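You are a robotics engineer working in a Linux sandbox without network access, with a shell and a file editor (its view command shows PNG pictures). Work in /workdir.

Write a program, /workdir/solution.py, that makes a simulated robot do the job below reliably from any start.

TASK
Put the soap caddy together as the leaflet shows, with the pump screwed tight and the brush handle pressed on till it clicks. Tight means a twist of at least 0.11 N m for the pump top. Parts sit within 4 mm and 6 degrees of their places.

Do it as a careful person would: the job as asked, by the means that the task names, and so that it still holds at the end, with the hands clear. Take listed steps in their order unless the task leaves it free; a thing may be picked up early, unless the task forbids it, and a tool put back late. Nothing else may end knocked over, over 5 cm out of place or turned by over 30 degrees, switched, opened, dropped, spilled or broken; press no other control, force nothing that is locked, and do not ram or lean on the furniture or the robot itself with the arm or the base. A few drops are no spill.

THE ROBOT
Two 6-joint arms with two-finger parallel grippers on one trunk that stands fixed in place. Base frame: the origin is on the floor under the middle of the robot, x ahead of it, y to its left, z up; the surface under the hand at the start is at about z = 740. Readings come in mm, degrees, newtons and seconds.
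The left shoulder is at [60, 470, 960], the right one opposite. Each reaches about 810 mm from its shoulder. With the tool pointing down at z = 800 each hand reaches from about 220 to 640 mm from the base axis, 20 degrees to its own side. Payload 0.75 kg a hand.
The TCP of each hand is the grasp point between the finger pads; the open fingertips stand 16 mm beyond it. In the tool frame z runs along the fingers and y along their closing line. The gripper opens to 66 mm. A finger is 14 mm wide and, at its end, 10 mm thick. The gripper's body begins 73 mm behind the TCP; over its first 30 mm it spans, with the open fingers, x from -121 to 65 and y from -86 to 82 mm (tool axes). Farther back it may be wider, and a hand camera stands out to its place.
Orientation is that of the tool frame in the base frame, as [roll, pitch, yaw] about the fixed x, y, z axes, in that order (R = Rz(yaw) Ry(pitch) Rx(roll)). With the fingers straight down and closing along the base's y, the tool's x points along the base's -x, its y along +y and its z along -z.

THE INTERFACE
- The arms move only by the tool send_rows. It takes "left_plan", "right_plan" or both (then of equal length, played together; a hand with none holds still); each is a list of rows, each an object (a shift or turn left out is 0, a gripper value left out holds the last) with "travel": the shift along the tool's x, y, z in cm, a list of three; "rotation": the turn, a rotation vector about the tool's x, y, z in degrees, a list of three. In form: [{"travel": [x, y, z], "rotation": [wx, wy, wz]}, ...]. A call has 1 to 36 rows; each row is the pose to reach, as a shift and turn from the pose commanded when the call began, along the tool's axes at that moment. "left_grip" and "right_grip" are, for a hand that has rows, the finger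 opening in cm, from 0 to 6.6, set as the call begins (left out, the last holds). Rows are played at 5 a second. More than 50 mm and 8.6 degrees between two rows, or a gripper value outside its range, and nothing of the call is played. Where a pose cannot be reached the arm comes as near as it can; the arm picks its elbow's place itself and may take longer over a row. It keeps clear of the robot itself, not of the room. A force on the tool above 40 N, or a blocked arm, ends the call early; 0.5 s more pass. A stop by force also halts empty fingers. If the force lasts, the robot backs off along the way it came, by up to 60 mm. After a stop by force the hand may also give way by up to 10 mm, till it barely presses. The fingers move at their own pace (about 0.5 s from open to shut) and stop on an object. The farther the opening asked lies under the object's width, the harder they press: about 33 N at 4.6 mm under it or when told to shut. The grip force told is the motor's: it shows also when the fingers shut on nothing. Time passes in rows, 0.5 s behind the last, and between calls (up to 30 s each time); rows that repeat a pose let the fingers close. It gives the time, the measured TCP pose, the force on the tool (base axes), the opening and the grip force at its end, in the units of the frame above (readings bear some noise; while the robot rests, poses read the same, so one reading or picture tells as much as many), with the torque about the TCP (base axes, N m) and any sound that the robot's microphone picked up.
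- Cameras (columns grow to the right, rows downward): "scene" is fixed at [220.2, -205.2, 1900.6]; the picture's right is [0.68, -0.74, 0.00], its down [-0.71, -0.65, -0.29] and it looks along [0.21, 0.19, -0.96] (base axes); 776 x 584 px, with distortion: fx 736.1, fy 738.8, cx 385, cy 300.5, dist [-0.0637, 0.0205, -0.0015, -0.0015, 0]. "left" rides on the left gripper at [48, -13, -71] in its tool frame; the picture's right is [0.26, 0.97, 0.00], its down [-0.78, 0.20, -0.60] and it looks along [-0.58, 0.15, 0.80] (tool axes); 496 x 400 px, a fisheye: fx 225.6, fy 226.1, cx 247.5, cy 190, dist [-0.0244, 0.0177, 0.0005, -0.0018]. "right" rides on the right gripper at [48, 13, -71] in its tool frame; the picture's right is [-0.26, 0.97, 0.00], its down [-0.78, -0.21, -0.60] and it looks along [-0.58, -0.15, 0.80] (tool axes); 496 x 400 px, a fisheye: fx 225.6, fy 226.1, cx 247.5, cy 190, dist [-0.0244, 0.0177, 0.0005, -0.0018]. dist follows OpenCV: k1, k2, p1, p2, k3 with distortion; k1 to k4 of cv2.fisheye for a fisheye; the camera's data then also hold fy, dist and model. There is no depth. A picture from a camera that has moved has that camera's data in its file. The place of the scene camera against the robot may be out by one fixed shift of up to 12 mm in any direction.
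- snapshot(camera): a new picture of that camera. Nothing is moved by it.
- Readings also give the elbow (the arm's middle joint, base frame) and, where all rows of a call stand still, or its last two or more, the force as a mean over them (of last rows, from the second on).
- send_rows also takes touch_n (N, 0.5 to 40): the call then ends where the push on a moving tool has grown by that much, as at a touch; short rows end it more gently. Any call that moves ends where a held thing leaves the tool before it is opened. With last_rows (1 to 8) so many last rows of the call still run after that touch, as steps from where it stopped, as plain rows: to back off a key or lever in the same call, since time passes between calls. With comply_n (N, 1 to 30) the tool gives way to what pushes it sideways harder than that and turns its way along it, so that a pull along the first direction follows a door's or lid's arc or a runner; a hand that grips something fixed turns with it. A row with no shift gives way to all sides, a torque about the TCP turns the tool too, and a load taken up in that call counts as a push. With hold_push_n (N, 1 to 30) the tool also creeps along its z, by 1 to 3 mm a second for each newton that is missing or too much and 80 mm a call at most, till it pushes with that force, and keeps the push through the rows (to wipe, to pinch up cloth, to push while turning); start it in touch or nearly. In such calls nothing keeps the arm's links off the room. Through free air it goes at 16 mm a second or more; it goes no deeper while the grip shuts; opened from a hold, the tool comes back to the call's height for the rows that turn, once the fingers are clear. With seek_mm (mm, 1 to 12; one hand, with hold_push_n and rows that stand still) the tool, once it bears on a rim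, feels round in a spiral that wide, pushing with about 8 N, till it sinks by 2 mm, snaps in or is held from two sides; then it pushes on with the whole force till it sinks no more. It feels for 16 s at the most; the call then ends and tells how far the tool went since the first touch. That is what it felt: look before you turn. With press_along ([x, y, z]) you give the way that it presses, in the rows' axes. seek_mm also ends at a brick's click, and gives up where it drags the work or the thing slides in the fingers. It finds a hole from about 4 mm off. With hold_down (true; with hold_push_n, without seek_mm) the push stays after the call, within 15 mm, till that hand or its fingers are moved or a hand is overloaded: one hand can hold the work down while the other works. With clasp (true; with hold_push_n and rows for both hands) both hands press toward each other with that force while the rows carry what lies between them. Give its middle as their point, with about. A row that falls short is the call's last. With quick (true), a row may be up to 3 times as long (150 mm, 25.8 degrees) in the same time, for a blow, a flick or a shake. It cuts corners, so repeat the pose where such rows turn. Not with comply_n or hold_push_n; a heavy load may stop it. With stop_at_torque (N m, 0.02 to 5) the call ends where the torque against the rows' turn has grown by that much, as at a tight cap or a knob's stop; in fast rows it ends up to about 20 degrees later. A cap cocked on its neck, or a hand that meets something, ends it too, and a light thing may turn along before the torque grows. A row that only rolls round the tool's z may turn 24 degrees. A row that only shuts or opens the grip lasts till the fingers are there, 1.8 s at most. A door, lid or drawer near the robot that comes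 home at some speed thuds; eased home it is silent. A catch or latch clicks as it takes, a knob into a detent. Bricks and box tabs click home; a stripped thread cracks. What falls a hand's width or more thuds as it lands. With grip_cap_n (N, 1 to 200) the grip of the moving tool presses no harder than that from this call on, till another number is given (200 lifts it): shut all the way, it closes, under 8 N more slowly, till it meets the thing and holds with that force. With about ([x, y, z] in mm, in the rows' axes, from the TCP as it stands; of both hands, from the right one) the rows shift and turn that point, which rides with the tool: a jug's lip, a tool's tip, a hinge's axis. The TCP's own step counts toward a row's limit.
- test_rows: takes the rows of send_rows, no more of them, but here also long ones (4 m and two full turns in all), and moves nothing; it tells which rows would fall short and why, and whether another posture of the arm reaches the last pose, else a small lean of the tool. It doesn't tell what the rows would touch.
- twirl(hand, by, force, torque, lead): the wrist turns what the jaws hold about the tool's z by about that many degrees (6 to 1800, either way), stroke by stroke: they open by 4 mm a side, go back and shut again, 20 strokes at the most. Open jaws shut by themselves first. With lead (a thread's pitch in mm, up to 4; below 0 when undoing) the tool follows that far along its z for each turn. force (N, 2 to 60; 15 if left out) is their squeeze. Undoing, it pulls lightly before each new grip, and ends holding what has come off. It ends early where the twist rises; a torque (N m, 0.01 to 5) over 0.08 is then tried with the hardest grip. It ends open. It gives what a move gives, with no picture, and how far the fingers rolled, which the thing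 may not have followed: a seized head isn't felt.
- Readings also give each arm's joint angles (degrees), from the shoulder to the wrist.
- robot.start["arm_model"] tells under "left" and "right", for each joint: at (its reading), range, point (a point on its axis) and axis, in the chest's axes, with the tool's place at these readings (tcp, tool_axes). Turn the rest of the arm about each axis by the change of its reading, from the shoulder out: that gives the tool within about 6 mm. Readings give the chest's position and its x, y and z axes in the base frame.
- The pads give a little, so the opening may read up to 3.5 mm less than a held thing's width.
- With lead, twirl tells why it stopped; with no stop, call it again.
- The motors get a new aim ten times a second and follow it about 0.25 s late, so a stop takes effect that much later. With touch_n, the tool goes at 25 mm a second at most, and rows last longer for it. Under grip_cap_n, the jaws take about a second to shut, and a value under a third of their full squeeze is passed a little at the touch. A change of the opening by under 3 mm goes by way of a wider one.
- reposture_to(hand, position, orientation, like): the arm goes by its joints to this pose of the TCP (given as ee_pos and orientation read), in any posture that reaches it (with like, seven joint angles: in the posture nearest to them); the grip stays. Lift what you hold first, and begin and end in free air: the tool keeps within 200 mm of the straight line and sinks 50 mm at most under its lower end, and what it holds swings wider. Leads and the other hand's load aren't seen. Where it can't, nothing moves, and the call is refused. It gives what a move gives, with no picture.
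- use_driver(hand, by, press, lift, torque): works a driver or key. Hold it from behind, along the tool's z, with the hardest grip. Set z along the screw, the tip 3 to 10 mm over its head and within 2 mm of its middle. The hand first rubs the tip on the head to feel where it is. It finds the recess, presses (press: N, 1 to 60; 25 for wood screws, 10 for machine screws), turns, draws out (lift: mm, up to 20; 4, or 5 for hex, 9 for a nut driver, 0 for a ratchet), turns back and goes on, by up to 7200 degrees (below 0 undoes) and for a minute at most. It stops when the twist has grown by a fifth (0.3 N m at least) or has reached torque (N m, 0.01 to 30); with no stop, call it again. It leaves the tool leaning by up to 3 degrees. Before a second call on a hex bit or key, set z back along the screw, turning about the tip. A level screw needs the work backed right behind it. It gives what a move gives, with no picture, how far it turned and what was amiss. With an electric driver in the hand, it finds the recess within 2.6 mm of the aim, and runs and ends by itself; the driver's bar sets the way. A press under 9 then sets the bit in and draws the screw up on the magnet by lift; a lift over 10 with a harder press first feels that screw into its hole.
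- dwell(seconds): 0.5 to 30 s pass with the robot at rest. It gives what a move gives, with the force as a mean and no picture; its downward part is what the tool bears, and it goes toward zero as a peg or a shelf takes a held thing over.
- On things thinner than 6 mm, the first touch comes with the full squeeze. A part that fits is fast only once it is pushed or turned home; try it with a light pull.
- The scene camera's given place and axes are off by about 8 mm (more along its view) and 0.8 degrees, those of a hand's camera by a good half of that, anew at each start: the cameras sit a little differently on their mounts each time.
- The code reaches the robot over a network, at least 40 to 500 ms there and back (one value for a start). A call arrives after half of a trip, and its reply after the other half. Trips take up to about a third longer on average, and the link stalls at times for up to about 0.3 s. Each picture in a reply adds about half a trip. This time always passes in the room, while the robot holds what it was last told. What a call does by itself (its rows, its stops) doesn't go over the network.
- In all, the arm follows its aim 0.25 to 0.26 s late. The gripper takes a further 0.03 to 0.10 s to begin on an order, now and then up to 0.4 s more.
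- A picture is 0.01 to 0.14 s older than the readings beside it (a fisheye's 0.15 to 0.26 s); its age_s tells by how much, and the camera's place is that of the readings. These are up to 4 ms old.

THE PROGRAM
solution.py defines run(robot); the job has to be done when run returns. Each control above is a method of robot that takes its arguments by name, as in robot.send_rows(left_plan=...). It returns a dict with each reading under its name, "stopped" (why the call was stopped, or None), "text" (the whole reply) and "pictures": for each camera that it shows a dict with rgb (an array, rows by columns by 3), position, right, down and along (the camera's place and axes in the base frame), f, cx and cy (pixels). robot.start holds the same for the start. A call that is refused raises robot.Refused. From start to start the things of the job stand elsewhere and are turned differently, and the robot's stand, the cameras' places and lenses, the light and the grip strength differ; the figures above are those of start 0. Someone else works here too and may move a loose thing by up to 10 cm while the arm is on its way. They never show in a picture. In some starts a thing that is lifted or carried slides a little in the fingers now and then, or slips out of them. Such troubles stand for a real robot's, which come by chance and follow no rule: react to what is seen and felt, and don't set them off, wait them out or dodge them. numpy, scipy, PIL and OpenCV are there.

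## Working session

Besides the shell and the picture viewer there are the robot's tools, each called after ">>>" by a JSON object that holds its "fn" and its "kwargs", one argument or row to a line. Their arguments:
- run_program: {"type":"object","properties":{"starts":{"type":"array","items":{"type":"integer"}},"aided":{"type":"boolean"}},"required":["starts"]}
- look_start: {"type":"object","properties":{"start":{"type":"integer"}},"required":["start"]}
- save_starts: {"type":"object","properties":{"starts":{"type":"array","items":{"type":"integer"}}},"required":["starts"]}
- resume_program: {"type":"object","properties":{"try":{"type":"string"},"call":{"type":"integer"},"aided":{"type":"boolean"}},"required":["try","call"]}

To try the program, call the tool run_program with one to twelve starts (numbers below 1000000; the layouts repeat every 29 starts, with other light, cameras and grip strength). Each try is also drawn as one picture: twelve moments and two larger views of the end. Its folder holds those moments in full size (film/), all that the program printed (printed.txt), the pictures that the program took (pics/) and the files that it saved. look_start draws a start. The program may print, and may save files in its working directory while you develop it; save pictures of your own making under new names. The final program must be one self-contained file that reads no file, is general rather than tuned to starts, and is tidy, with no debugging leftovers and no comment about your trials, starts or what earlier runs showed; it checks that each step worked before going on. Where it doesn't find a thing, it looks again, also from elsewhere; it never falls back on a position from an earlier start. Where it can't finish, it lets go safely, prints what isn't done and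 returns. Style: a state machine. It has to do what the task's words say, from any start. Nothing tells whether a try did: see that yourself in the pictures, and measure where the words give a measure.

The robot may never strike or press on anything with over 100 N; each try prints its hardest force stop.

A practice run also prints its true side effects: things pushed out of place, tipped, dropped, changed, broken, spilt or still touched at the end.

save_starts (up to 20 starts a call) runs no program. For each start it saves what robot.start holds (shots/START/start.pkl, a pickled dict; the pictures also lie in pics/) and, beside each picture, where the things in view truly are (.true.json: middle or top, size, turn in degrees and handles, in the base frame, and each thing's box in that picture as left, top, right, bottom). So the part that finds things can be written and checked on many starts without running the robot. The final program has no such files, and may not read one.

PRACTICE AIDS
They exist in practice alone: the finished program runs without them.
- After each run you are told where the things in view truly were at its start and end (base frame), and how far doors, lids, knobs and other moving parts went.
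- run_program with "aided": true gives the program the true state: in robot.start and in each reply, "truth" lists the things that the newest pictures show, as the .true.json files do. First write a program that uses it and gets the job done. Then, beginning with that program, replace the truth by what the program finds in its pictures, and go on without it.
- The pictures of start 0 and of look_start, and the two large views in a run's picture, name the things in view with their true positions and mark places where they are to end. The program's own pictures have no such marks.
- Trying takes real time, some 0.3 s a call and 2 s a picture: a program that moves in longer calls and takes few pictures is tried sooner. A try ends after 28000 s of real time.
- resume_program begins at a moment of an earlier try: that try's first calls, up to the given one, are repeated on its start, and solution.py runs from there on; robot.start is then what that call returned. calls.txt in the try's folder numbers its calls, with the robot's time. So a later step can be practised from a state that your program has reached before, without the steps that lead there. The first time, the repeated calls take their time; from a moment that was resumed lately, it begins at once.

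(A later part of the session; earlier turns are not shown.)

```bash
cd /workdir && cat src/h_job.py
```

```text
from g_arm import *
# ---------------------------------------------------------------- the job

TABLE_SPOTS = [np.array([x, y]) for x in (330, 510, 690) for y in (-340, -170, 0, 170, 340)]
LEAFLET_SPOTS = [np.array([x, y]) for x in (700, 820) for y in (-160, -40, 80, 200)]
WORKSPACE = np.array([220.0, -430, TABLE]), np.array([780.0, 430, TABLE + 150])
CALIBRATION = ((400, 190, 960, -35, 0), (420, 90, 930, 25, -20), (400, 170, 920, -90, 15))  # x, y, z, yaw, lean
COLLAR_GRIP, OVER_NOZZLE, PITCH, PUMP_HOME = 76.0, 47.0, 3.0, 41.0
SCREW_PUSH, TIGHT_READING, DRAG_PUSH = 21.0, 0.15, 8.0
STEP, MOST_LAG = 14.0, 7.0
MOST_TROUBLES, MOST_LEGS, MOST_STROKES = 30, 12, 20


class Stuck(Exception):
    """No way is left to go on with the job."""


class Job:
    """The state machine. Each state is a method that gives the next state, or None at the end.

    survey, calibrate: find the parts and the errors of the arms
    choose:            take up the next step of the leaflet once the last one is seen to be done
    approach, grip, lift, carry, watch, insert, release, check: move one part (drag and put_back are side ways)
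    wind, stroke, face: screw the pump tight
    recover, seek:     get the hands free after trouble and find what was lost
    inspect, finish:   look the caddy over, clear the hands and tell what isn't done
    """

    def __init__(self, robot):
        self.rig = Rig(robot)
        self.world, self.planner = self.rig.world, self.rig.planner
        self.todo, self.unfastened = list(PLACES), {"pump", "handle"}
        self.failed, self.legs = [], dict.fromkeys(SHAPES, 0)
        self.name = self.leg = self.origin = self.first_sight = None
        self.troubles = self.clicks = self.strokes = self.tight_strokes = self.inspections = 0

    def run(self, state):
        while state:
            try:
                state = state()
            except Stuck as reason:
                print(f"Giving up: {reason}")
                state = self.finish
            except Exception as trouble:
                print(f"In {state.__name__}: {trouble}"[:160])
                print("  " + __import__("traceback").format_exc()) if not isinstance(trouble, Trouble) else None  # DEV
                self.troubles += 1
                state = self.recover if self.troubles < MOST_TROUBLES else None if state == self.finish else self.finish

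    # -- helpers

    @property
    def hand(self):
        return self.leg.hand

    def grip_pose(self):
        """Where the tool is to grip the part."""
        return self.world.where(self.name) @ self.leg.grip.tool

    def held_grip(self):
        """The grip as it has turned out."""
        return self.leg.grip._replace(tool=inv(self.world.where(self.name)) @ self.world.where(self.hand))

    def goal(self):
        """Where the part is to end; a round one may stay turned as it is."""
        goal = self.planner.goal(self.leg.place)
        if self.leg.place.turns == ROUND:
            return goal @ pose(R=rot_z(heading(goal[:3, :3].T @ self.world.where(self.name)[:3, 0])))
        return goal

    def over(self, goal, height):
        """The tool's pose that holds the part so high over a goal."""
        return shifted(goal, height * UP) @ self.held_grip().tool

    def height(self):
        """How high the part is over its goal."""
        return between(self.goal(), self.world.where(self.name))[2]

    def has_slid(self):
        return norm(between(self.leg.grip.tool, self.held_grip().tool)) > 7

    def clicked(self):
        return self.name == "handle" and self.leg.place.holder and self.rig.clicks > self.clicks

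    def sense(self, *names):
        """Looks at the part, and at what takes it if that is named."""
        return self.rig.look((self.hand, other(self.hand))[:2 if self.leg.place.holder else 1], *filter(None, names), self.name)

    def jolt(self):
        """Allows for what takes the part having shifted in its own guides."""
        holder = self.leg.place.holder
        if holder in PLACES and holder in self.world.base:
            self.world.loosen(holder, np.array([1, 1, 0.1, 0.3, 0.3, 0.3]) * PLACES[holder].play / 4)

    def lower(self, top, bottom):
        """Lowers the part step by step, and stops if it lags behind."""
        for height in np.linspace(top, bottom, 1 + int(np.ceil((top - bottom) / STEP)))[1:]:
            self.rig.line(self.hand, self.over(self.goal(), height), 4, touching=True)
            print("  lowered", round(height, 1), self.planner.miss(self.name))  # DEV
            if self.height() > max(height + MOST_LAG, 4):
                raise Trouble(f"the {self.name} catches")

    def take_stock(self):
        """Lists the steps that aren't done, as far as is known."""
        seated = [name for name in PLACES if self.world.root(name) not in HANDS and name in self.world.known() and self.planner.seated(name)]
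        for name in seated:
            if self.world.holder[name] != PLACES[name].holder:
                self.planner.settle(name)
        self.todo = [name for name in PLACES if name not in seated or name in self.unfastened]

    def review(self, scene):
        """Follows the things on the table that the scene camera doesn't see in their places any more."""
        world = self.world
        for name in world.known():
            if world.holder[name] is None and name != "leaflet" and world.shows(scene, name):
                share = world.fit(scene, name)[0]
                print("   review", name, round(share, 2)) if share < 0.7 else None  # DEV
                if share < GOOD_FIT and world.find(scene, name, [apply(world.where(name), SHAPES[name].middle)[:2]], 130, 0.8):
                    print(f"The {name} has moved.")

    def plan(self):
        """The next leg for the part, or for one that lies on it."""
        world, planner, name = self.world, self.planner, self.name
        toll = 3 + 2 * self.legs[name]
        if world.holder[name] in HANDS:
            moves = Moves(planner, name, self.failed)
            return (moves.best(toll) if name == self.todo[0] else moves.detour()) or moves.aside()
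        above = [(SHAPES[name], shifted(world.where(name), 10 * UP))]
        for n in self.todo[1:]:
            if world.holder[n] is None and world.where(n)[2, 3] > world.where(name)[2, 3] + 4 \
                    and clearance(above, [(SHAPES[n], world.where(n))], 3) < 3:
                self.name = n
                return Moves(planner, n, self.failed).detour()
        leg = Moves(planner, name, self.failed).best(toll)
        if name == PARTITIONS[0] and all(world.holder[n] == "stand" for n in PARTITIONS):
            world.swap(*PARTITIONS)
            swapped = Moves(planner, name, self.failed).best(toll)
            if swapped and (not leg or swapped.cost < leg.cost):
                return swapped
            world.swap(*PARTITIONS)
        return leg

    # -- states: finding the parts

    def survey(self):
        rig, world = self.rig, self.world
        for hand in HANDS:
            rig.play(hand, eased([world.joints(hand), PARK[hand]], hand, 30), **{f"{hand}_grip": WIDE / 10})
        scene, = rig.views("scene")
        world.find(scene, "leaflet", LEAFLET_SPOTS, 75, 0.8)
        for name in RESTS:
            if name not in ("leaflet", *PARTITIONS) and not world.find(scene, name, TABLE_SPOTS, 95, 0.72):
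                world.lost.append(name)
        self.first_sight = scene, world.parts()
        corners = np.vstack([self.planner.area * 0.2 + 0.8 * self.planner.area.mean(0)]
                            + [apply(M, shape.corners)[:, :2] for shape, M in world.parts(["leaflet"])])
        self.planner.area = np.array([corners.min(0), corners.max(0)])
        return self.calibrate

    def calibrate(self):
        """Shows each hand's camera the table from a few sides, which tells how its arm's readings are off."""
        rig, world = self.rig, self.world
        for hand, side in zip(HANDS, (1, -1)):
            mounted = False
            for x, y, z, yaw, lean in CALIBRATION:
                rig.travel(hand, inverse(hand, pose((x, side * y, z), rot_z(side * yaw) @ rot_y(lean) @ DOWN)))
                view, = rig.views(hand)
                mounted = mounted or world.find_fingers(view)
                rig.observe([view])
            rig.park(hand)
        return self.choose

    def seek(self):
        """Searches for a lost part from above, and then with the hands' cameras around the likeliest spots."""
        rig, world = self.rig, self.world
        self.name = name = world.lost[0]
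        rig.park(*HANDS)
        scene, = rig.views("scene")
        self.review(scene)
        guesses, shun = [], []
        if name in world.base:
            guesses.append(world.where(name))
            scene.discount(*self.first_sight)
        guesses = world.hunt([scene], name, *WORKSPACE, 5)[:2] + guesses
        if world.find(scene, name, TABLE_SPOTS, 95):
            guesses.insert(0, world.where(name))
            world.lost.insert(0, name)
        for M in 2 * distinct(name, guesses, 4):
            views = rig.look_around(name, M, shun)
            rig.observe(views)
            if world.search_around([scene] + views, name, M):
                return self.choose
        raise Stuck(f"the {name} isn't to be found")

    # -- states: moving a part

    def choose(self):
        world, planner = self.world, self.planner
        if world.lost:
            return self.seek
        self.take_stock()
        if not self.todo:
            return self.inspect
        held = world.held("left") or world.held("right")
        self.name, self.leg = held or self.todo[0], None
        if self.name == "pump" and not held and planner.seated("pump"):
            return self.wind
        if self.name == "frame" and world.riders("frame"):
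            raise Stuck("the frame has shifted with parts in it")
        if not held:
            self.review(*self.rig.views("scene"))
        for planner.bench_berth in BENCH_BERTHS:
            self.leg = self.plan()
            if self.leg:
                break
        self.legs[self.name] += 1
        if not self.leg or self.legs[self.name] > MOST_LEGS:
            raise Stuck(f"no way is left to move the {self.name}")
        return self.carry if held else self.approach

    def approach(self):
        """Brings the hand before the part, looking at it from above, from the standoff and from close by."""
        rig, world, name, hand, grip = self.rig, self.world, self.name, self.hand, self.leg.grip
        planned = world.where(name)
        world.loosen(name, [1.5, 1.5, 0.3, 0.3, 0.3, 1])
        for distance, height in ((STANDOFF, 60), (STANDOFF, 0), (sunk(name, grip) + 8, 0)):
            M = backed(self.grip_pose(), distance)
            q = inverse(hand, M)
            if height:
                q = None if q is None or world.holder[name] in HANDS else self.planner.raised(hand, q, height)
                if q is None or clearance(arm_things(hand, q, WIDE)[:3], self.planner.obstacles(), 10) < 10:
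                    continue
                rig.travel(hand, q, WIDE)
            elif distance == STANDOFF:
                rig.travel(hand, q, grip.opening)
            else:
                rig.line(hand, M)
            rig.look([hand], name)
            if unlike(name, planned, world.where(name)) > 15:
                print(f"The {name} has moved.")
                return self.choose
        return self.grip

    def grip(self):
        """Closes the fingers on the part; a hand that held it out lets go."""
        rig, world, name, hand, grip = self.rig, self.world, self.name, self.hand, self.leg.grip
        M, holder = self.grip_pose(), world.holder[name]
        rig.arrive(hand, backed(M, sunk(name, grip) + 4), FINGERTIP, M[:3, 2], 1.0)
        over_table = apply(M, finger_shape(grip.opening).corners)[:, 2].min() - TABLE
        rig.line(hand, shifted(M, -(over_table + 1.5) * UP) if over_table < 3 else M, 6, touching=True)
        if grip.width == 0:
            return self.drag
        width = rig.fingers(hand, 0)
        print("  width", width, "of", grip.width, between(M, world.where(hand)))  # DEV
        if not max(EMPTY, grip.width - 5) < width < grip.width + 3:
            raise Trouble(f"the fingers missed the {name}")
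        off = apply(inv(M), apply(world.where(hand), FINGERTIP))[1] * M[:3, 1]
        self.origin, self.clicks = shifted(world.where(name), off), rig.clicks
        world.put(name, self.origin, hand, [1.5, 0.7, 1.5, 1.5, 2, 1.5])
        rig.friction[hand].drift(0.15)
        if holder in HANDS:
            rig.withdraw(holder, min(WIDE, world.opening[holder] + 13))
            self.origin = None
        elif holder == "stand":
            world.loosen(holder, [2, 2, 0.3, 0.3, 0.3, 2])
        return self.lift

    def drag(self):
        """Slides the part over the table under the fingertips."""
        rig, world, name, hand = self.rig, self.world, self.name, self.hand
        start, end = world.where(hand), self.over(self.leg.place.seat, 0)
        rig.press(hand, shifted(start, -UP), DRAG_PUSH, FINGERTIP)
        rig.line(hand, end, 6, touching=True, pushes=DRAG_PUSH)
        world.put(name, self.leg.place.seat, None, [15, 15, 0.2, 0.2, 0.2, 8])
        rig.withdraw(hand, self.leg.grip.opening)
        return self.check

    def lift(self):
        """Lifts the part clear and looks how it hangs in the fingers."""
        rig, world, name, hand = self.rig, self.world, self.name, self.hand
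        if self.origin is not None:
            rig.line(hand, shifted(world.where(hand), self.planner.rise(name) * UP), 8)
        rig.look([hand], name)
        grip = self.held_grip()
        print("  slid", between(inv(self.leg.grip.tool), inv(grip.tool)), "sunk", sunk(name, grip), sunk(name, self.leg.grip))  # DEV
        if self.origin is not None and sunk(name, grip) < min(8, sunk(name, self.leg.grip) - 4):
            print(f"The {name} has slid to the fingertips.")
            return self.put_back
        return self.choose if self.has_slid() else self.carry

    def put_back(self):
        self.rig.line(self.hand, self.over(self.origin, 0), 6, touching=True)
        self.leg = self.leg._replace(place=Place(None, self.origin))
        return self.release

    def carry(self):
        rig, place, hand = self.rig, self.leg.place, self.hand
        q = inverse(hand, self.over(self.planner.goal(place), 0 if self.leg.then else place.entry + HOVER))
        rig.travel(hand, q if q is None or self.leg.then else self.planner.raised(hand, q, 25))
        self.world.loosen(self.name, [2, 0.3, 3, 1.5, 2, 0.5])
        if self.leg.then:
            rig.look([hand], self.name)
            self.leg = self.leg.then
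            return self.approach
        return self.watch if place.holder else self.insert

    def watch(self):
        """The free hand takes a place from which it sees the part go in."""
        world, place, hand, watcher = self.world, self.leg.place, self.hand, other(self.hand)
        goal = self.planner.goal(place)
        poses = [self.over(goal, h) for h in (*place.gates, 0, place.entry + HOVER)] + [backed(self.over(goal, 0), STANDOFF)]
        postures = [q for q in (inverse(hand, M) for M in poses) if q is not None] + [world.joints(hand)]
        keep_off = [thing for q in postures for thing in arm_things(hand, q, self.leg.grip.opening)[:3]]
        keep_off.append((SHAPES[self.name], world.where(self.name)))
        subjects = [(SHAPES[self.name], shifted(goal, (place.gates[-1] + 4) * UP)), (SHAPES[place.holder], world.where(place.holder))]
        shun = []
        for _ in range(3):
            q = self.planner.viewpoint(watcher, subjects, goal[:3, 3] + place.entry * UP, keep_off, shun)
            if q is None or self.planner.route(watcher, q, WIDE):
                break
            shun.append(q)
        self.rig.travel(watcher, PARK[watcher] if q is None or len(shun) == 3 else q, WIDE)
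        return self.insert

    def insert(self):
        """Lines the part up over each of its guides in turn and lowers it through them."""
        rig, name, hand, place = self.rig, self.name, self.hand, self.leg.place
        self.sense(place.holder)
        if self.has_slid():
            return self.choose
        rig.travel(hand, inverse(hand, self.over(self.planner.goal(place), place.entry + HOVER - 4)))
        for gate, below in zip(place.gates, (*(g + 5 for g in place.gates[1:]), 0)):
            foot = apply(inv(self.held_grip().tool), (place.entry - gate) * UP)
            rig.arrive(hand, self.over(self.goal(), gate + 5), foot, -UP, 1.5, 1)
            if name not in self.sense():
                raise Trouble(f"the {name} isn't to be seen")
            if self.has_slid():
                raise Trouble(f"the {name} has slid in the fingers")
            print("  hover", self.planner.miss(name), np.sqrt(np.diag(self.world.doubt(name, (0, 0, 0), place.holder))))  # DEV
            rig.arrive(hand, self.over(self.goal(), gate + 3), foot, -UP, 0.6, 4)
            print("  settled", self.planner.miss(name))  # DEV
            self.lower(gate, max(gate - STEP, -4))
            if gate - STEP > below:
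                self.lower(gate - STEP, below)
        if not place.gates:
            rig.line(hand, self.over(self.goal(), 0), 6, touching=True)
        return self.press

    def press(self):
        """Presses the part home; the handle has to click."""
        rig, world, name, hand, place = self.rig, self.world, self.name, self.hand, self.leg.place
        for push in (place.push, place.push + 7):
            rig.press(hand, shifted(world.where(hand), -UP), push, inv(self.held_grip().tool)[:3, 3])
            if place.holder is None:
                return self.release
            if self.clicked():
                return self.centre
            world.loosen(name, [0.5, 0.3, 0.5, 0.5, 1, 0.5])
            rig.look((hand, other(hand)))
            print("  pressed", self.planner.miss(name), rig.reading[hand + "_wrist_force"], rig.clicks)  # DEV
            if name != "handle" and self.planner.seated(name):
                return self.release
        raise Trouble(f"the {name} doesn't go home")

    def centre(self):
        """Sets the brush, which is one piece now, in the middle of its cell."""
        rig, world, hand = self.rig, self.world, self.hand
        self.unfastened.discard("handle")
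        world.loosen("handle", [0.7, 0.3, 0.7, 0.7, 1.5, 0.5])
        for tries in range(3):
            rig.relax(hand)
            rig.look((hand, other(hand)))
            brush = world.where("handle") @ inv(PLACES["handle"].seat)
            world.put("head", brush, "frame", [1, 1, 1, 1, 1, 1])
            off = (self.planner.goal(PLACES["head"]) - brush)[:3, 3] * [1, 1, 0]
            print("  centre", off, self.planner.miss("head"))  # DEV
            if norm(off) < 1.3 or tries == 2:
                break
            end = shifted(world.where(hand), off)
            rig.arrive(hand, shifted(end, 2 * UP), FINGERTIP, -UP, 0.8)
            rig.line(hand, end, 3, touching=True)
        self.planner.settle("head")
        return self.release

    def release(self):
        self.rig.relax(self.hand)
        self.world.put(self.name, self.world.where(self.name), self.leg.place.holder, [1, 1, 0.7, 1, 1, 1])
        self.rig.withdraw(self.hand, self.leg.grip.opening)
        return self.check

    def check(self):
        """Looks how the part has come to rest."""
        self.jolt()
        self.sense()
        print("  placed", self.name, self.planner.miss(self.name))  # DEV
        if self.planner.seated(self.name):
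            self.planner.settle(self.name)
        if self.name == "pump":
            self.tight_strokes = 0
        return self.choose

    # -- states: screwing the pump on

    def over_collar(self, hand, height, roll):
        """The posture with the tool upright, so high over where it grips the pump's collar, and the wrist at that roll."""
        q = inverse(hand, pose(apply(self.world.where("pump"), (COLLAR_GRIP + height) * UP), DOWN))
        return None if q is None else np.r_[q[:5], roll]

    def first_roll(self):
        """The roll that has the nozzle between the fingers, with the wrist wound back."""
        tool = forward(self.hand, self.over_collar(self.hand, 0, 0))
        return np.clip(heading(tool[:3, :3].T @ self.world.where("pump")[:3, 1]) % 180 - 180, -155, -25)

    def askew(self):
        """The turn, in the way that tightens, and the shift that would set the bottle and its pump right."""
        goal = self.planner.goal(PLACES["bottle"])
        turn = (heading(self.world.where("pump")[:3, 0]) - heading(goal[:3, 0]) + 20) % 360 - 20
        return turn, (goal - self.world.where("bottle"))[:3, 3] * [1, 1, 0]

    def take_collar(self):
        rig, hand, roll = self.rig, self.hand, self.first_roll()
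        way = [self.world.joints(hand)] + [self.over_collar(hand, h, roll) for h in (OVER_NOZZLE, OVER_NOZZLE / 2, 0)]
        if any(q is None for q in way):
            raise Trouble(f"the {hand} arm doesn't reach the pump")
        rig.play(hand, eased(way, hand, 34), **{f"{hand}_grip": self.leg.grip.opening / 10})
        rig.arrive(hand, forward(hand, way[-1]), np.zeros(3), -UP, 2.0)
        if abs(rig.fingers(hand, 0) - self.leg.grip.width) > 4:
            raise Trouble("the fingers missed the pump's collar")

    def leave_collar(self, turned, sunk):
        world = self.world
        world.put("pump", world.where("pump") @ pose(-sunk * UP, rot_z(-turned)), "bottle", [0.5, 0.5, 1.5, 0.5, 0.5, 6])
        world.loosen("bottle", [1, 1, 0.1, 0.1, 0.1, 0.1])
        self.rig.withdraw(self.hand, self.leg.grip.opening, OVER_NOZZLE)
        self.rig.look([self.hand], "pump")

    def wind(self):
        """Brings the hand that suits best over the pump."""
        cost, hand = min((strain(self.over_collar(hand, OVER_NOZZLE, 0)), hand) for hand in HANDS)
        if cost == np.inf:
            raise Stuck("no hand gets over the pump")
        self.leg = Leg(cost, hand, Grip(I4, 29.0, 48.0, 0), PLACES["pump"])
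        self.rig.park(other(hand))
        self.rig.travel(hand, self.over_collar(hand, OVER_NOZZLE, self.first_roll()), WIDE)
        self.rig.look([hand], "pump")
        return self.stroke if self.tight_strokes < 2 else self.face

    def stroke(self):
        """Half a turn of the pump. The hand bears down, so that the bottle stands still till the thread is tight."""
        rig, world, hand = self.rig, self.world, self.hand
        self.strokes += 1
        if self.strokes > MOST_STROKES:
            raise Stuck("the pump doesn't get tight")
        self.take_collar()
        start, twists = world.joints(hand), []
        down = (rig.posture(hand, shifted(world.where(hand), -PITCH / 2 * UP)) - start) * [1, 1, 1, 1, 1, 0]
        for rows in np.array_split(np.linspace(0, 1, 24), 3):
            rig.play(hand, start + rows[:, None] * (down + [0, 0, 0, 0, 0, 180]), True, SCREW_PUSH * np.minimum(0.4 + 10 * rows, 1), np.zeros(3))
            twists.append(rig.reading[f"{hand}_moment"][2])
        stiff = np.mean(twists[1:]) > TIGHT_READING
        self.leave_collar(180, 0 if stiff else PITCH / 2)
        height = between(world.where("bottle"), world.where("pump"))[2]
        print("  twists", twists, rig.reading[hand + "_wrist_force"], between(world.where("bottle"), world.where("pump")))  # DEV
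        if height < PUMP_HOME:
            self.tight_strokes += 1 if stiff else 0.4
        return self.stroke if self.tight_strokes < 2 else self.face

    def face(self):
        """Turns the bottle by its pump till the nozzle points to the front, and sets it in the middle of its cell."""
        rig, world, hand = self.rig, self.world, self.hand
        for _ in range(6):
            turn, off = self.askew()
            print("  face", turn, off)  # DEV
            if abs(turn) < 3 and norm(off) < 1.5:
                break
            self.take_collar()
            turn = min(turn, 160 - world.joints(hand)[5])
            end = rig.posture(hand, shifted(world.where(hand), off))
            rig.play(hand, eased([world.joints(hand), end + [0, 0, 0, 0, 0, turn]], hand, 34), True)
            world.put("bottle", shifted(world.where("bottle"), off), "frame", [1, 1, 0.3, 0.3, 0.3, 1])
            self.leave_collar(turn, 0)
        self.unfastened.discard("pump")
        return self.choose

    # -- states: trouble and the end

    def let_go(self, hand):
        """Sets down what a hand holds: on a free spot if there is a way to one, else where it is."""
        rig, world, name = self.rig, self.world, self.world.held(hand)
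        leg = Moves(self.planner, name, []).aside()
        try:
            if leg:
                rig.travel(hand, inverse(hand, shifted(leg.place.seat, RISE * UP) @ leg.grip.tool))
            drop = next((d for d in range(250) if clearance([(SHAPES[name], shifted(world.where(name), -d * UP))], self.planner.obstacles(), 1) < 1), 0)
            rig.line(hand, shifted(world.where(hand), -(drop + 1) * UP), 6, touching=True)
        finally:
            world.lose(name)
            rig.withdraw(hand, min(WIDE, world.opening[hand] + 13))

    def recover(self):
        """Gets the hands clear of whatever they met; a part that has left the fingers is lost."""
        rig, world = self.rig, self.world
        rig.take(rig.robot.dwell(seconds=1))
        if self.leg:
            self.failed.append(self.leg)
            self.jolt()
        for hand in HANDS:
            name = world.held(hand)
            if name and not rig.gripping(hand):
                world.lose(name)
                rig.withdraw(hand, self.leg.grip.opening if self.leg else WIDE, 40)
            elif name in world.lost:
                self.let_go(hand)
            elif name and self.leg and self.clicked():
                return self.centre if "handle" in self.unfastened else self.release
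            elif name:
                self.rise_clear(hand, name)
            elif self.leg and hand == self.hand and not rig.parked(hand):
                rig.withdraw(hand, max(self.leg.grip.opening, world.opening[hand]), 40)
        return self.choose

    def rise_clear(self, hand, name):
        """Lifts a held part out of what it touches, and looks at it."""
        rig, world = self.rig, self.world
        if clearance([(SHAPES[name], world.where(name))], self.planner.obstacles(), 8) < 8:
            rig.line(hand, forward(hand, self.planner.raised(hand, world.joints(hand), self.planner.rise(name))), 6, touching=True)
        world.loosen(name, [2, 0.5, 2, 1.5, 3, 1.5])
        rig.look([hand], name)

    def inspect(self):
        """Looks the caddy over; what isn't in its place is done again."""
        rig, world = self.rig, self.world
        self.inspections += 1
        shown = [name for name in PLACES if name not in ("grid", "head")]
        for name in shown:
            world.loosen(name, [0.7, 0.7, 0.3, 0.5, 0.5, 0.5])
        rig.observe(rig.look_around("bottle", world.where("bottle"), []), *shown)
        turn, off = self.askew()
        if abs(turn) > 5 or norm(off) > 3.5:
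            self.unfastened.add("pump")
        self.take_stock()
        print("  inspect", turn, off, {n: self.planner.miss(n) for n in PLACES})  # DEV
        return self.choose if self.todo and self.inspections < 3 else self.finish

    def finish(self):
        for hand in HANDS:
            try:
                if self.world.held(hand):
                    self.let_go(hand)
                self.rig.park(hand)
            except Trouble as trouble:
                print(f"In finish: {trouble}")
        print(f"Not done: {', '.join(self.todo)}." if self.todo else "The soap caddy is together.")


def run(robot):
    job = Job(robot)
    job.run(job.survey)
```

```bash
cd /workdir && cat src/e_world.py
```

```text
from d_view import *
# ---------------------------------------------------------------- the estimate of the world

MOUNT = {"left": pose((48.0, -12.7, -70.0), from_vector((-31.15, -23.96, 72.45))),
         "right": pose((48.0, 12.8, -70.5), from_vector((-25.68, -33.37, 100.82)))}
JOINT_ERROR = np.array([1.5, 1.0, 1.2, 3.0, 2.0, 3.0])
JOINT_PLAY = np.array([0.2, 0.2, 0.25, 0.35, 0.35, 0.35])
PADS = pose(8 * UP)
PICTURE_ERROR = np.diag([0.08, 0.08, 0.08, 0.05, 0.05, 0.05]) ** 2
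SURE_FIT, GOOD_FIT, FAIR_FIT = 0.75, 0.66, 0.58  # shares of a part's edges that the picture bears out

# How each part lies on the table: its poses at yaw 0, the yaws worth trying, and the doubt in its height and lean.
FLAT = (0.2, 0.2)
ANY_YAW, HALF_TURN = range(0, 360, 10), range(0, 180, 10)
RESTS = {"leaflet": ([I4], range(-105, -74, 3), (4.0, 1.5)), "dish": ([I4], ANY_YAW, FLAT), "frame": ([I4], HALF_TURN, FLAT),
         "grid": ([I4], HALF_TURN, FLAT), "stand": ([I4], ANY_YAW, FLAT),
         "bottle": ([I4], [0], FLAT), "handle": ([I4], [0], FLAT), "head": ([I4], [0], FLAT),
         "rail": ([pose((0, 0, 4.0), rot_x(-87.9))], ANY_YAW, (0.7, 0.7)),
         "pump": ([pose((0, 0, 26.0), rot_y(98) @ rot_z(a)) for a in (-13, 193)], ANY_YAW, (5.0, 12.0))}
PARTITIONS = ("partition 1", "partition 2")
RESTS.update(dict.fromkeys(PARTITIONS, ([pose((0, 0, 2.5), rot_y(90 * u)) for u in SIDES], HALF_TURN, FLAT)))
REVERSIBLE = ("grid", "frame", *PARTITIONS)
PLACED = (*REVERSIBLE, "bottle", "pump", "head", "handle", "rail")


def resting(name, rest, xy, yaw):
    """The pose of a part that lies on the table in this way with its middle over xy."""
    M = pose((0, 0, TABLE), rot_z(yaw)) @ rest
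    return shifted(M, [*(xy - apply(M, SHAPES[name].middle)[:2]), 0])


def upright(name, M):
    """The same pose, but the right way up if the part is alike at both ends."""
    middle = SHAPES[name].middle
    return M @ pose(middle, rot_x(180)) @ pose(-middle) if M[2, 2] < 0 and name in REVERSIBLE else M


def unlike(name, A, B):
    """How far the surface of a part at one pose strays from that at another."""
    return SHAPES[name].distances(apply(inv(B) @ A, SHAPES[name].skin[:, :3])).max()


def distinct(name, poses, count):
    """The first so many of a part's poses that differ from each other."""
    found = []
    for M in poses:
        if len(found) < count and all(unlike(name, M, N) > 6 for N in found):
            found.append(M)
    return found


def spun(M, point, angles):
    """Pose M turned about the vertical through a point, by each of the angles."""
    return [pose(point, rot_z(a)) @ shifted(M, -point) for a in angles]


def camera_pose(cam):
    return pose(cam["position"], Rotation.from_matrix(np.column_stack([cam[k] for k in ("right", "down", "along")])).as_matrix())


class World:
    """A Kalman filter over the errors of both arms, of the cameras' mounts and of the parts' poses.

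    Each part's pose is kept against its holder: the table (None), a hand or another part.
    """

    def __init__(self, scene):
        keys = ["scene"] + [(hand, k) for hand in HANDS for k in ("joints", "play", "mount")] + list(SHAPES)
        self.block = {key: np.arange(6 * i, 6 * i + 6) for i, key in enumerate(keys)}
        self.x, self.P = np.zeros(6 * len(keys)), np.zeros((6 * len(keys), 6 * len(keys)))
        self.scene = camera_pose(scene)
        self.base, self.holder, self.q, self.opening, self.lost = {}, {}, {}, {}, []
        self.forget("scene", [8, 8, 12, 0.7, 0.7, 0.7])
        for hand in HANDS:
            self.forget((hand, "joints"), JOINT_ERROR)
            self.forget((hand, "play"), JOINT_PLAY)
            self.forget((hand, "mount"), [3.8, 3.0, 4.5, 0.3, 0.25, 0.3])
        self.gain = {camera: np.ones(3) for camera in ("scene", *HANDS)}
        self.random = np.random.default_rng(0)

    # -- bookkeeping

    def forget(self, key, sigma):
        k = self.block[key]
        self.x[k], self.P[k], self.P[:, k] = 0, 0, 0
        self.loosen(key, sigma)

    def loosen(self, key, sigma):
        """Adds doubt. A part turns about its middle or, in a hand, about the pads."""
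        J = np.diag(np.array(sigma, float))
        if self.holder.get(key) in HANDS:
            J[:3, 3:] = np.radians(np.cross(J[3:, 3:], apply(inv(PADS) @ self.base[key], SHAPES[key].middle))).T
        self.P[np.ix_(self.block[key], self.block[key])] += J @ J.T

    def put(self, name, M, holder, sigma):
        """Sets a part's pose (given in the base frame); sigma is its doubt along and about the holder's axes."""
        self.base[name], self.holder[name] = M if holder is None else inv(self.where(holder)) @ M, holder
        self.forget(name, sigma)
        self.lost = [n for n in self.lost if n != name]
        for partition, slot in zip(PARTITIONS, STAND_SLOTS):
            if name == "stand" and partition not in self.base:
                self.put(partition, M @ slot, name, [0.5, 1, 0.2, 0.5, 1.5, 1])

    def lose(self, name):
        """Enters a part as lost near where it was last."""
        self.put(name, self.where(name), None, [5] * 6)
        self.lost.append(name)

    def expect(self, name, M, sigma):
        """Takes in that a part lies at a pose in its holder's frame, within sigma."""
        k, middle, now = self.block[name], SHAPES[name].middle, inv(self.where(self.holder[name])) @ self.where(name)
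        gain = self.P[:, k] @ np.linalg.inv(self.P[np.ix_(k, k)] + np.diag(sigma) ** 2)
        self.x = self.x + gain @ np.r_[apply(M, middle) - apply(now, middle), to_vector(M[:3, :3] @ now[:3, :3].T)]
        self.P = self.P - gain @ self.P[k]

    def saved(self):
        return [v.copy() for v in (self.x, self.P, self.base, self.holder, self.lost)]

    def restore(self, saved):
        self.x, self.P, self.base, self.holder, self.lost = (v.copy() for v in saved)

    def swap(self, a, b):
        """Exchanges the names of two like parts."""
        order = np.arange(len(self.x))
        order[self.block[a]], order[self.block[b]] = self.block[b], self.block[a]
        self.x, self.P = self.x[order], self.P[np.ix_(order, order)]
        for table in (self.base, self.holder):
            table[a], table[b] = table[b], table[a]

    def read(self, hand, q, opening):
        """Takes an arm's readings; the play in its joints is known the less the farther they have moved."""
        if hand in self.q:
            moved = np.abs(q - self.q[hand])
            keep = np.exp(-(moved + 0.2 * moved.max()) / 40)
            k = self.block[hand, "play"]
            self.x[k] *= keep
            self.P[k] *= keep[:, None]
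            self.P[:, k] *= keep
            self.loosen((hand, "play"), JOINT_PLAY * np.sqrt(1 - keep**2))
        self.q[hand], self.opening[hand] = q, opening

    def joint_error(self, hand, x=None):
        x = self.x if x is None else x
        return x[self.block[hand, "joints"]] + x[self.block[hand, "play"]]

    def joints(self, hand, x=None):
        """An arm's true joint angles."""
        return self.q[hand] + self.joint_error(hand, x)

    def where(self, name, x=None):
        """The pose of a part or of a hand's tool."""
        x = self.x if x is None else x
        if name in HANDS:
            return forward(name, self.joints(name, x))
        d, M, middle = x[self.block[name]], self.base[name], SHAPES[name].middle
        R = from_vector(d[3:]) @ M[:3, :3]
        M = pose(apply(M, middle) + d[:3] - R @ middle, R)
        return M if self.holder[name] is None else self.where(self.holder[name], x) @ M

    def mount(self, hand, x=None):
        d = (self.x if x is None else x)[self.block[hand, "mount"]]
        return pose(MOUNT[hand][:3, 3] + d[:3], from_vector(d[3:]) @ MOUNT[hand][:3, :3])

    def eye(self, camera, x=None):
        if camera == "scene":
            return self.scene @ nudge((self.x if x is None else x)[self.block["scene"]])
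        return self.where(camera, x) @ self.mount(camera, x)

    def shape(self, name):
        return finger_shape(round(4 * self.opening[name]) / 4) if name in HANDS else SHAPES[name]

    def riders(self, name):
        """All parts that move with this part or hand."""
        direct = [n for n in self.base if self.holder[n] == name]
        return direct + [n for d in direct for n in self.riders(d)]

    def held(self, hand):
        return next(iter(self.riders(hand)), None)

    def root(self, name):
        """The hand, or the part on the table, that carries a part."""
        return self.root(self.holder[name]) if self.holder.get(name) else name

    def known(self):
        """The parts that aren't lost."""
        gone = self.lost + [n for name in self.lost for n in self.riders(name)]
        return [n for n in self.base if n not in gone]

    def parts(self, without=(), x=None):
        """Shape and pose of the parts."""
        return [(SHAPES[n], self.where(n, x)) for n in self.known() if n not in without]

    def arm(self, hand, x=None):
        return arm_things(hand, self.joints(hand, x), self.opening[hand])

    def scenery(self, camera, without=(), x=None):
        """All that can get into a camera's view."""
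        return self.parts(without, x) + self.arms_in_view(camera, x)

    def arms_in_view(self, camera, x=None):
        return [thing for hand in HANDS for thing in self.arm(hand, x)[:1 if hand == camera else 4]]

    def causes(self, name):
        """The blocks of the state that a pose depends on."""
        if name is None:
            return []
        if name in HANDS:
            return [(name, "joints"), (name, "play")]
        return [name] + (self.causes(self.holder[name]) if name != "scene" else [])

    def linearised(self, function, keys, x):
        """A pose that depends on the state, and its rates of change in its own axes."""
        M, H = function(x), np.zeros((6, len(x)))
        back = inv(M)
        for i in np.concatenate([self.block[k] for k in set(keys)]):
            y = x.copy()
            y[i] += 1e-3
            D = (back @ function(y) - I4) / 1e-3
            H[:, i] = np.r_[D[:3, 3], np.degrees([D[2, 1], D[0, 2], D[1, 0]])]
        return M, H

    def seen_from(self, camera, name, x):
        """The pose of a thing's middle in a camera's frame, linearised."""
        keys = self.causes(name) + self.causes(camera) + ([(camera, "mount")] if camera in HANDS else [])
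        middle = pose(self.shape(name).middle)
        return self.linearised(lambda y: inv(self.eye(camera, y)) @ self.where(name, y) @ middle, keys, x)

    def doubt(self, name, point, other):
        """The covariance of a point of one thing, and of its turn, against another thing, in the first one's axes."""
        keys = self.causes(name) + self.causes(other)
        H = self.linearised(lambda y: inv(self.where(other, y)) @ self.where(name, y) @ pose(point), keys, self.x)[1]
        return H @ self.P @ H.T

    # -- looking

    def view(self, camera, cam):
        view = View(camera, cam, self.eye(camera), self.arms_in_view(camera), self.gain[camera])
        self.gain[camera] = view.gain
        return view

    def edges(self, view, name, x, reach):
        back = inv(self.eye(view.camera, x))
        things = [(shape, back @ M) for shape, M in self.scenery(view.camera, x=x)]
        return Edges(view, self.shape(name), back @ self.where(name, x), things, reach)

    def fit(self, view, name, guess=None):
        """Fits a thing's edges in a picture, from the estimate or from a guess at its pose.

        Gives the share of its edges that were met, their length in pixels, and the state and covariance that follow.
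        """
        x = self.x
        M, H = self.seen_from(view.camera, name, x)
        cloud = H @ self.P @ H.T + PICTURE_ERROR
        if guess is not None:
            aim = inv(self.eye(view.camera)) @ guess @ pose(self.shape(name).middle)
            share = np.linalg.inv(cloud + np.diag([2.0, 2, 2, 3, 3, 3]) ** 2)
            x, cloud = x + self.P @ H.T @ share @ between(M, aim), cloud - cloud @ share @ cloud
        for turn in range(3):
            M, H = self.seen_from(view.camera, name, x)
            spread, mean = H @ self.P @ H.T + PICTURE_ERROR, H @ (self.x - x)
            moves, blurs, reach = np.zeros((1, 6)), (1.0, 0.7, 0.5, 0.4), 4
            if turn == 0:
                rates = self.edges(view, name, x, 1).rates
                if len(rates) < 8:
                    return 0.0, 0.0, self.x, self.P
                wide = np.sqrt(np.percentile(np.einsum("ni,ij,nj->n", rates, cloud, rates), 80))
                reach = np.clip(3 * wide, 4, 30)
            edges = self.edges(view, name, x, reach)
            if edges.count < 8:
                return 0.0, 0.0, self.x, self.P
            if turn == 0 and wide > 0.6:
                blur = np.clip(wide / 3, 0.8, 3.5)
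                moves = self.random.multivariate_normal(np.zeros(6), 1.3 * cloud, int(np.clip(150 * wide, 100, 1200)), method="eigh")
                moves = np.r_[moves[np.argsort(-edges.worth(moves, blur))[:15]], np.zeros((1, 6))]
                blurs = np.geomspace(blur, 0.5, 7)
            trust = 1 / 12 if turn == 0 else 1 / (12 + edges.length.sum() / 20)
            moves, information = edges.settle(moves, mean, spread, blurs, trust)
            strain = np.einsum("ki,ij,kj->k", moves - mean, np.linalg.inv(spread), moves - mean)
            k = np.argmax(edges.worth(moves, 0.5) - strain / 2)
            x = self.x + self.P @ H.T @ np.linalg.solve(spread, moves[k] - mean)
        information = information[k]
        link = self.P @ H.T
        P = self.P - link @ np.linalg.solve(np.eye(6) + information @ spread, information) @ link.T
        self.last = (edges, moves[k], strain[k])  # DEV
        return edges.share(moves[k]), edges.length.sum(), x, (P + P.T) / 2

    def find_fingers(self, view):
        """Learns how a hand's camera sits from the dark outline of the fingers. Gives whether they fitted."""
        hand, k = view.camera, self.block[view.camera, "mount"]
        points, along, _ = self.shape(hand).samples(np.zeros(3))
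        back = inv(self.mount(hand))
        uv = project(view.cam, apply(back, points))
        normal = unit(project(view.cam, apply(back, points + 0.01 * along)) - uv)[:, ::-1] * [-1, 1]
        normal *= np.sign(points[:, 1:2])
        shifts = np.stack(np.meshgrid(*(np.arange(-n, n + 1.0) for n in (14, 11, 16))), -1).reshape(-1, 3)
        light = cv2.GaussianBlur(np.log(view.rgb.max(2) + 15) - view.like[..., ROBOT], (0, 0), 1)
        uv = project(view.cam, apply(back, points[::2] - shifts[:, None]))
        contrast = np.tanh(sampled(light, uv + 2 * normal[::2]) - sampled(light, uv - 2 * normal[::2])).mean(1)
        before = self.saved()
        self.x[k[:3]] += shifts[contrast.argmax()]
        self.P[k[:3]] = self.P[:, k[:3]] = 0
        self.loosen((hand, "mount"), [1.2, 1.2, 1.2, 0, 0, 0])
        share, _, self.x, self.P = self.fit(view, hand)
        if share < 0.8:
            self.restore(before)
        return share >= 0.8

    def refine(self, view, name):
        """Fits a thing where it is expected, and takes the fit over if it is good. Gives the share of its edges that were met."""
        rates = self.edges(view, name, self.x, 1).rates
        if len(rates) < 8:
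            return 0.0
        H = self.seen_from(view.camera, name, self.x)[1]
        guess, on_table = None, self.holder[name] is None
        if on_table and np.percentile(np.einsum("ni,ij,nj->n", rates, H @ self.P @ H.T, rates), 80) > 7**2:
            middle = apply(self.where(name), SHAPES[name].middle)
            score, guess = self.search(view, name, spun(self.where(name), middle, (-6, -3, 0, 3, 6)), 60)[0]
            if score < 0.25:
                return 0.0
        if on_table:
            height, lean = RESTS[name][2]
            self.loosen(name, [0.3, 0.3, height / 20, lean / 10, lean / 10, 0.2])
        share, length, x, P = self.fit(view, name, guess)
        self.note = f"{name} {share:.2f}/{self.last[2]:.0f}" if length else ""  # DEV
        if share >= GOOD_FIT and length > 40:
            self.x, self.P = x, P
        return share * (length > 40)

    def shows(self, view, name):
        """Whether enough of a part should be in a picture to tell if it is there."""
        return self.edges(view, name, self.x, 1).telling.sum() > (60 if view.camera == "scene" else 130)

    def look(self, view, first=()):
        """Refines all parts that show well in a picture, the largest first. Gives how well each of them fitted."""
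        size = {n: self.edges(view, n, self.x, 1).length.sum() for n in self.known() if n != "leaflet"}
        order = sorted((n for n in size if size[n] > 150 or n in first), key=lambda n: (n not in first, -size[n]))
        self.notes = []  # DEV
        shares = {}
        for name in order:
            self.note = name + " -"  # DEV
            shares[name] = self.refine(view, name)
            self.notes.append(self.note)  # DEV
        return shares

    def agreement(self, views, name):
        """The share of a part's edges that the pictures bear out, all in all."""
        shares, lengths = np.array([self.fit(view, name)[:2] for view in views]).T
        return shares @ lengths**0.5 / (np.sum(lengths**0.5) + 0.5)

    # -- searching

    def search(self, view, name, poses, radius, cell=2.0):
        """The poses, each moved over the table to where the colours of the part and its riders suit best."""
        group = [name] + self.riders(name)
        shapes = [(SHAPES[n], inv(self.where(name)) @ self.where(n)) for n in group]
        return view.search(self.eye(view.camera), shapes, self.scenery(view.camera, group), poses, radius, cell)

    def find(self, view, name, spots, radius, least=FAIR_FIT):
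        """Searches for a part that rests on the table near one of the spots, and keeps it if it is found."""
        rests, yaws, (height, lean) = RESTS[name]
        before, sigma = self.saved(), [25, 25, height, lean, lean, 10]
        self.put(name, I4, None, sigma)
        rough = [self.search(view, name, [resting(name, r, xy, a) for a in yaws], radius, 3.0)[0] for xy in spots for r in rests]
        rough = [M for score, M in sorted(rough, key=lambda f: -f[0])[:4] if score > 0.15]
        trials = []
        for M, flip in itertools.product(rough, (0, 180) if name in ("dish", "stand") else (0,)):
            middle = apply(M, SHAPES[name].middle)
            score, M = self.search(view, name, spun(M, middle, flip + np.arange(-9, 10, 3) if len(yaws) > 1 else [0]), 14)[0]
            if score > 0.2 and not any(norm(between(M, t[2])) < 5 for t in trials):
                self.put(name, M, None, sigma)
                share, length, x, P = self.fit(view, name, M)
                trials.append((score + share * (length > 30), share, M, x, P))
        self.trials = sorted([t[:2] for t in trials])[::-1]  # DEV
        best = max(trials, key=lambda t: t[0], default=None)
        if best is None or best[0] < 1.08 or best[1] < least:
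            self.restore(before)
            return False
        self.base[name], self.x, self.P = best[2:]
        self.loosen(name, [2, 2, height / 2, lean / 1.5, lean / 1.5, 2])
        return True

    def strayed(self, views, name):
        """The likeliest poses of a part that has slid between the fingers, or of the pump that has turned on its bottle."""
        M, holder = self.where(name), self.holder[name]
        plane, angles, reach = M, range(0, 360, 5), 4
        if holder in HANDS:
            plane, angles, reach = self.where(holder) @ PADS @ pose(R=rot_x(90)), both_ways(42, 3), 36
        poses = [plane @ pose(R=rot_z(a)) @ inv(plane) @ M for a in angles]
        shifts = np.array([plane[:3, :2] @ xy for xy in itertools.product(both_ways(reach, 2), repeat=2) if np.hypot(*xy) < reach + 1])
        scores = sum(view.outline_match(SHAPES[name], poses, shifts, self.parts([name] + self.riders(name))) for view in views)
        best = zip(*np.unravel_index(np.argsort(-scores, axis=None)[:300], scores.shape))
        return distinct(name, (shifted(poses[i], shifts[j]) for i, j in best), 4)

    def hunt(self, views, name, low, high, cell):
        """The likeliest poses of a lost part, in any attitude, within a box: where the pictures agree on its colours."""
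        skin, others = SHAPES[name].skin, self.parts([name] + self.riders(name))
        materials, kind = np.unique(skin[:, 3].astype(int), return_inverse=True)
        grid = np.stack(np.meshgrid(*(np.arange(a, b, cell) for a, b in zip(low, high)), indexing="ij"), -1)
        votes, seen = zip(*(view.evidence(grid.reshape(-1, 3), materials, others) for view in views))
        field = ((sum(votes) - 0.2) / (sum(seen)[:, None] + 0.5)).astype(np.float32).reshape(*grid.shape[:3], -1)
        field = np.pad(field, [(1, 1)] * 3 + [(0, 0)], constant_values=-1)
        soft = gaussian_filter(np.maximum(field, 0), [4 / cell] * 3 + [0], mode="constant") + 0.1 * field

        def score(field, middles, turns):
            cells = (middles[:, None] + (skin[:, :3] - SHAPES[name].middle) @ turns.transpose(0, 2, 1) - low) / cell + 1.5
            return field[(*np.moveaxis(np.clip(cells.astype(int), 0, np.array(field.shape[:3]) - 1), -1, 0), kind)].mean(1)

        count, random = 3000, self.random
        level = np.array([1, 1, 1] if name in PLACED else [0, 0, 1])
        weight = np.maximum(soft[1:-1, 1:-1, 1:-1].max(3).ravel(), 0).astype(float) ** 2 + 1e-12
        angles = random.uniform(0, 360, (count, 3))
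        angles[::2, :2] = np.round(angles[::2, :2] / 90) * 90
        turns = Rotation.from_euler("xyz", angles * level, degrees=True).as_matrix()
        on_skin = skin[random.integers(len(skin), size=count), :3] - SHAPES[name].middle
        middles = grid.reshape(-1, 3)[random.choice(len(weight), count, p=weight / weight.sum())] - np.einsum("nij,nj->ni", turns, on_skin)
        for step, size in enumerate(np.geomspace(14, 1.0, 9)):
            stage = soft if step < 6 else field
            scores = score(stage, middles, turns)
            keep = np.argsort(-scores)[:max(60, count >> step)]
            middles, turns, scores = middles[keep], turns[keep], scores[keep]
            for _ in range(5 + 5 * step):
                shift, turn = random.normal(0, size, (2, len(keep), 3)) * random.uniform(0, 1, (2, len(keep), 1))
                turned = Rotation.from_rotvec(turn * level * 1.3 / SHAPES[name].radius).as_matrix() @ turns
                tried = score(stage, middles + shift, turned)
                better = tried > scores
                middles[better], turns[better], scores[better] = (middles + shift)[better], turned[better], tried[better]
        return distinct(name, [upright(name, pose(middles[k], turns[k]) @ pose(-SHAPES[name].middle)) for k in np.argsort(-scores)], 5)

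    def adopt(self, views, name, poses, holder, sigma, least):
        """Fits a part in the pictures from each of the poses, and keeps the best if that share of its edges is met."""
        before = self.saved()
        best = least, before
        self.trials = []  # DEV
        for M in poses:
            self.restore(before)
            self.put(name, M, holder, sigma)
            for view in views:
                share, _, x, P = self.fit(view, name)
                if share > 0.45:
                    self.x, self.P = x, P
            share = self.agreement(views, name)
            self.trials.append(round(float(share), 2))  # DEV
            if share > best[0]:
                best = share, self.saved()
        self.restore(best[1])
        print("   adopt", name, self.trials, between(poses[0], self.where(name)))  # DEV
        return best[1] is not before

    def search_around(self, views, name, M):
        """Searches for a part in any attitude around a pose. Gives whether it was found."""
        middle, reach = apply(M, SHAPES[name].middle)[:2], SHAPES[name].radius + 70
        poses = self.hunt(views, name, np.r_[middle - reach, TABLE], np.r_[middle + reach, TABLE + 175], 4)
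        return self.adopt(views, name, [M] + poses, None, [4, 4, 4, 6, 6, 6], 0.68)

    def regain(self, views, name):
        """Searches around for a part that doesn't fit where it was. Gives whether it was found."""
        M, holder, root = self.where(name), self.holder[name], self.root(name)
        if holder in (*HANDS, "bottle"):
            sigma, now = [2, 1.5, 2, 4, 4, 4], self.agreement(views, name)
            found = self.adopt(views[::-1], name, [M], holder, sigma, max(now + 0.05, 0.85)) \
                or self.adopt(views, name, [M] + self.strayed(views, name), holder, sigma, max(now + 0.08, GOOD_FIT)) or now > FAIR_FIT
            if found or holder in HANDS:
                return found
        if holder is None and any(self.find(view, name, [apply(M, SHAPES[name].middle)[:2]], 130, 0.75) for view in views):
            return True
        if holder and root in self.known() and all(self.refine(view, root) < GOOD_FIT for view in views) and self.regain(views, root):
            M = self.where(name)
        return self.adopt(views, name, [M], holder, [3] * 6, 0.75) or len(views) > 1 and self.search_around(views, name, M) \
            or self.adopt(views, name, [M], holder, [3] * 6, FAIR_FIT)
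```

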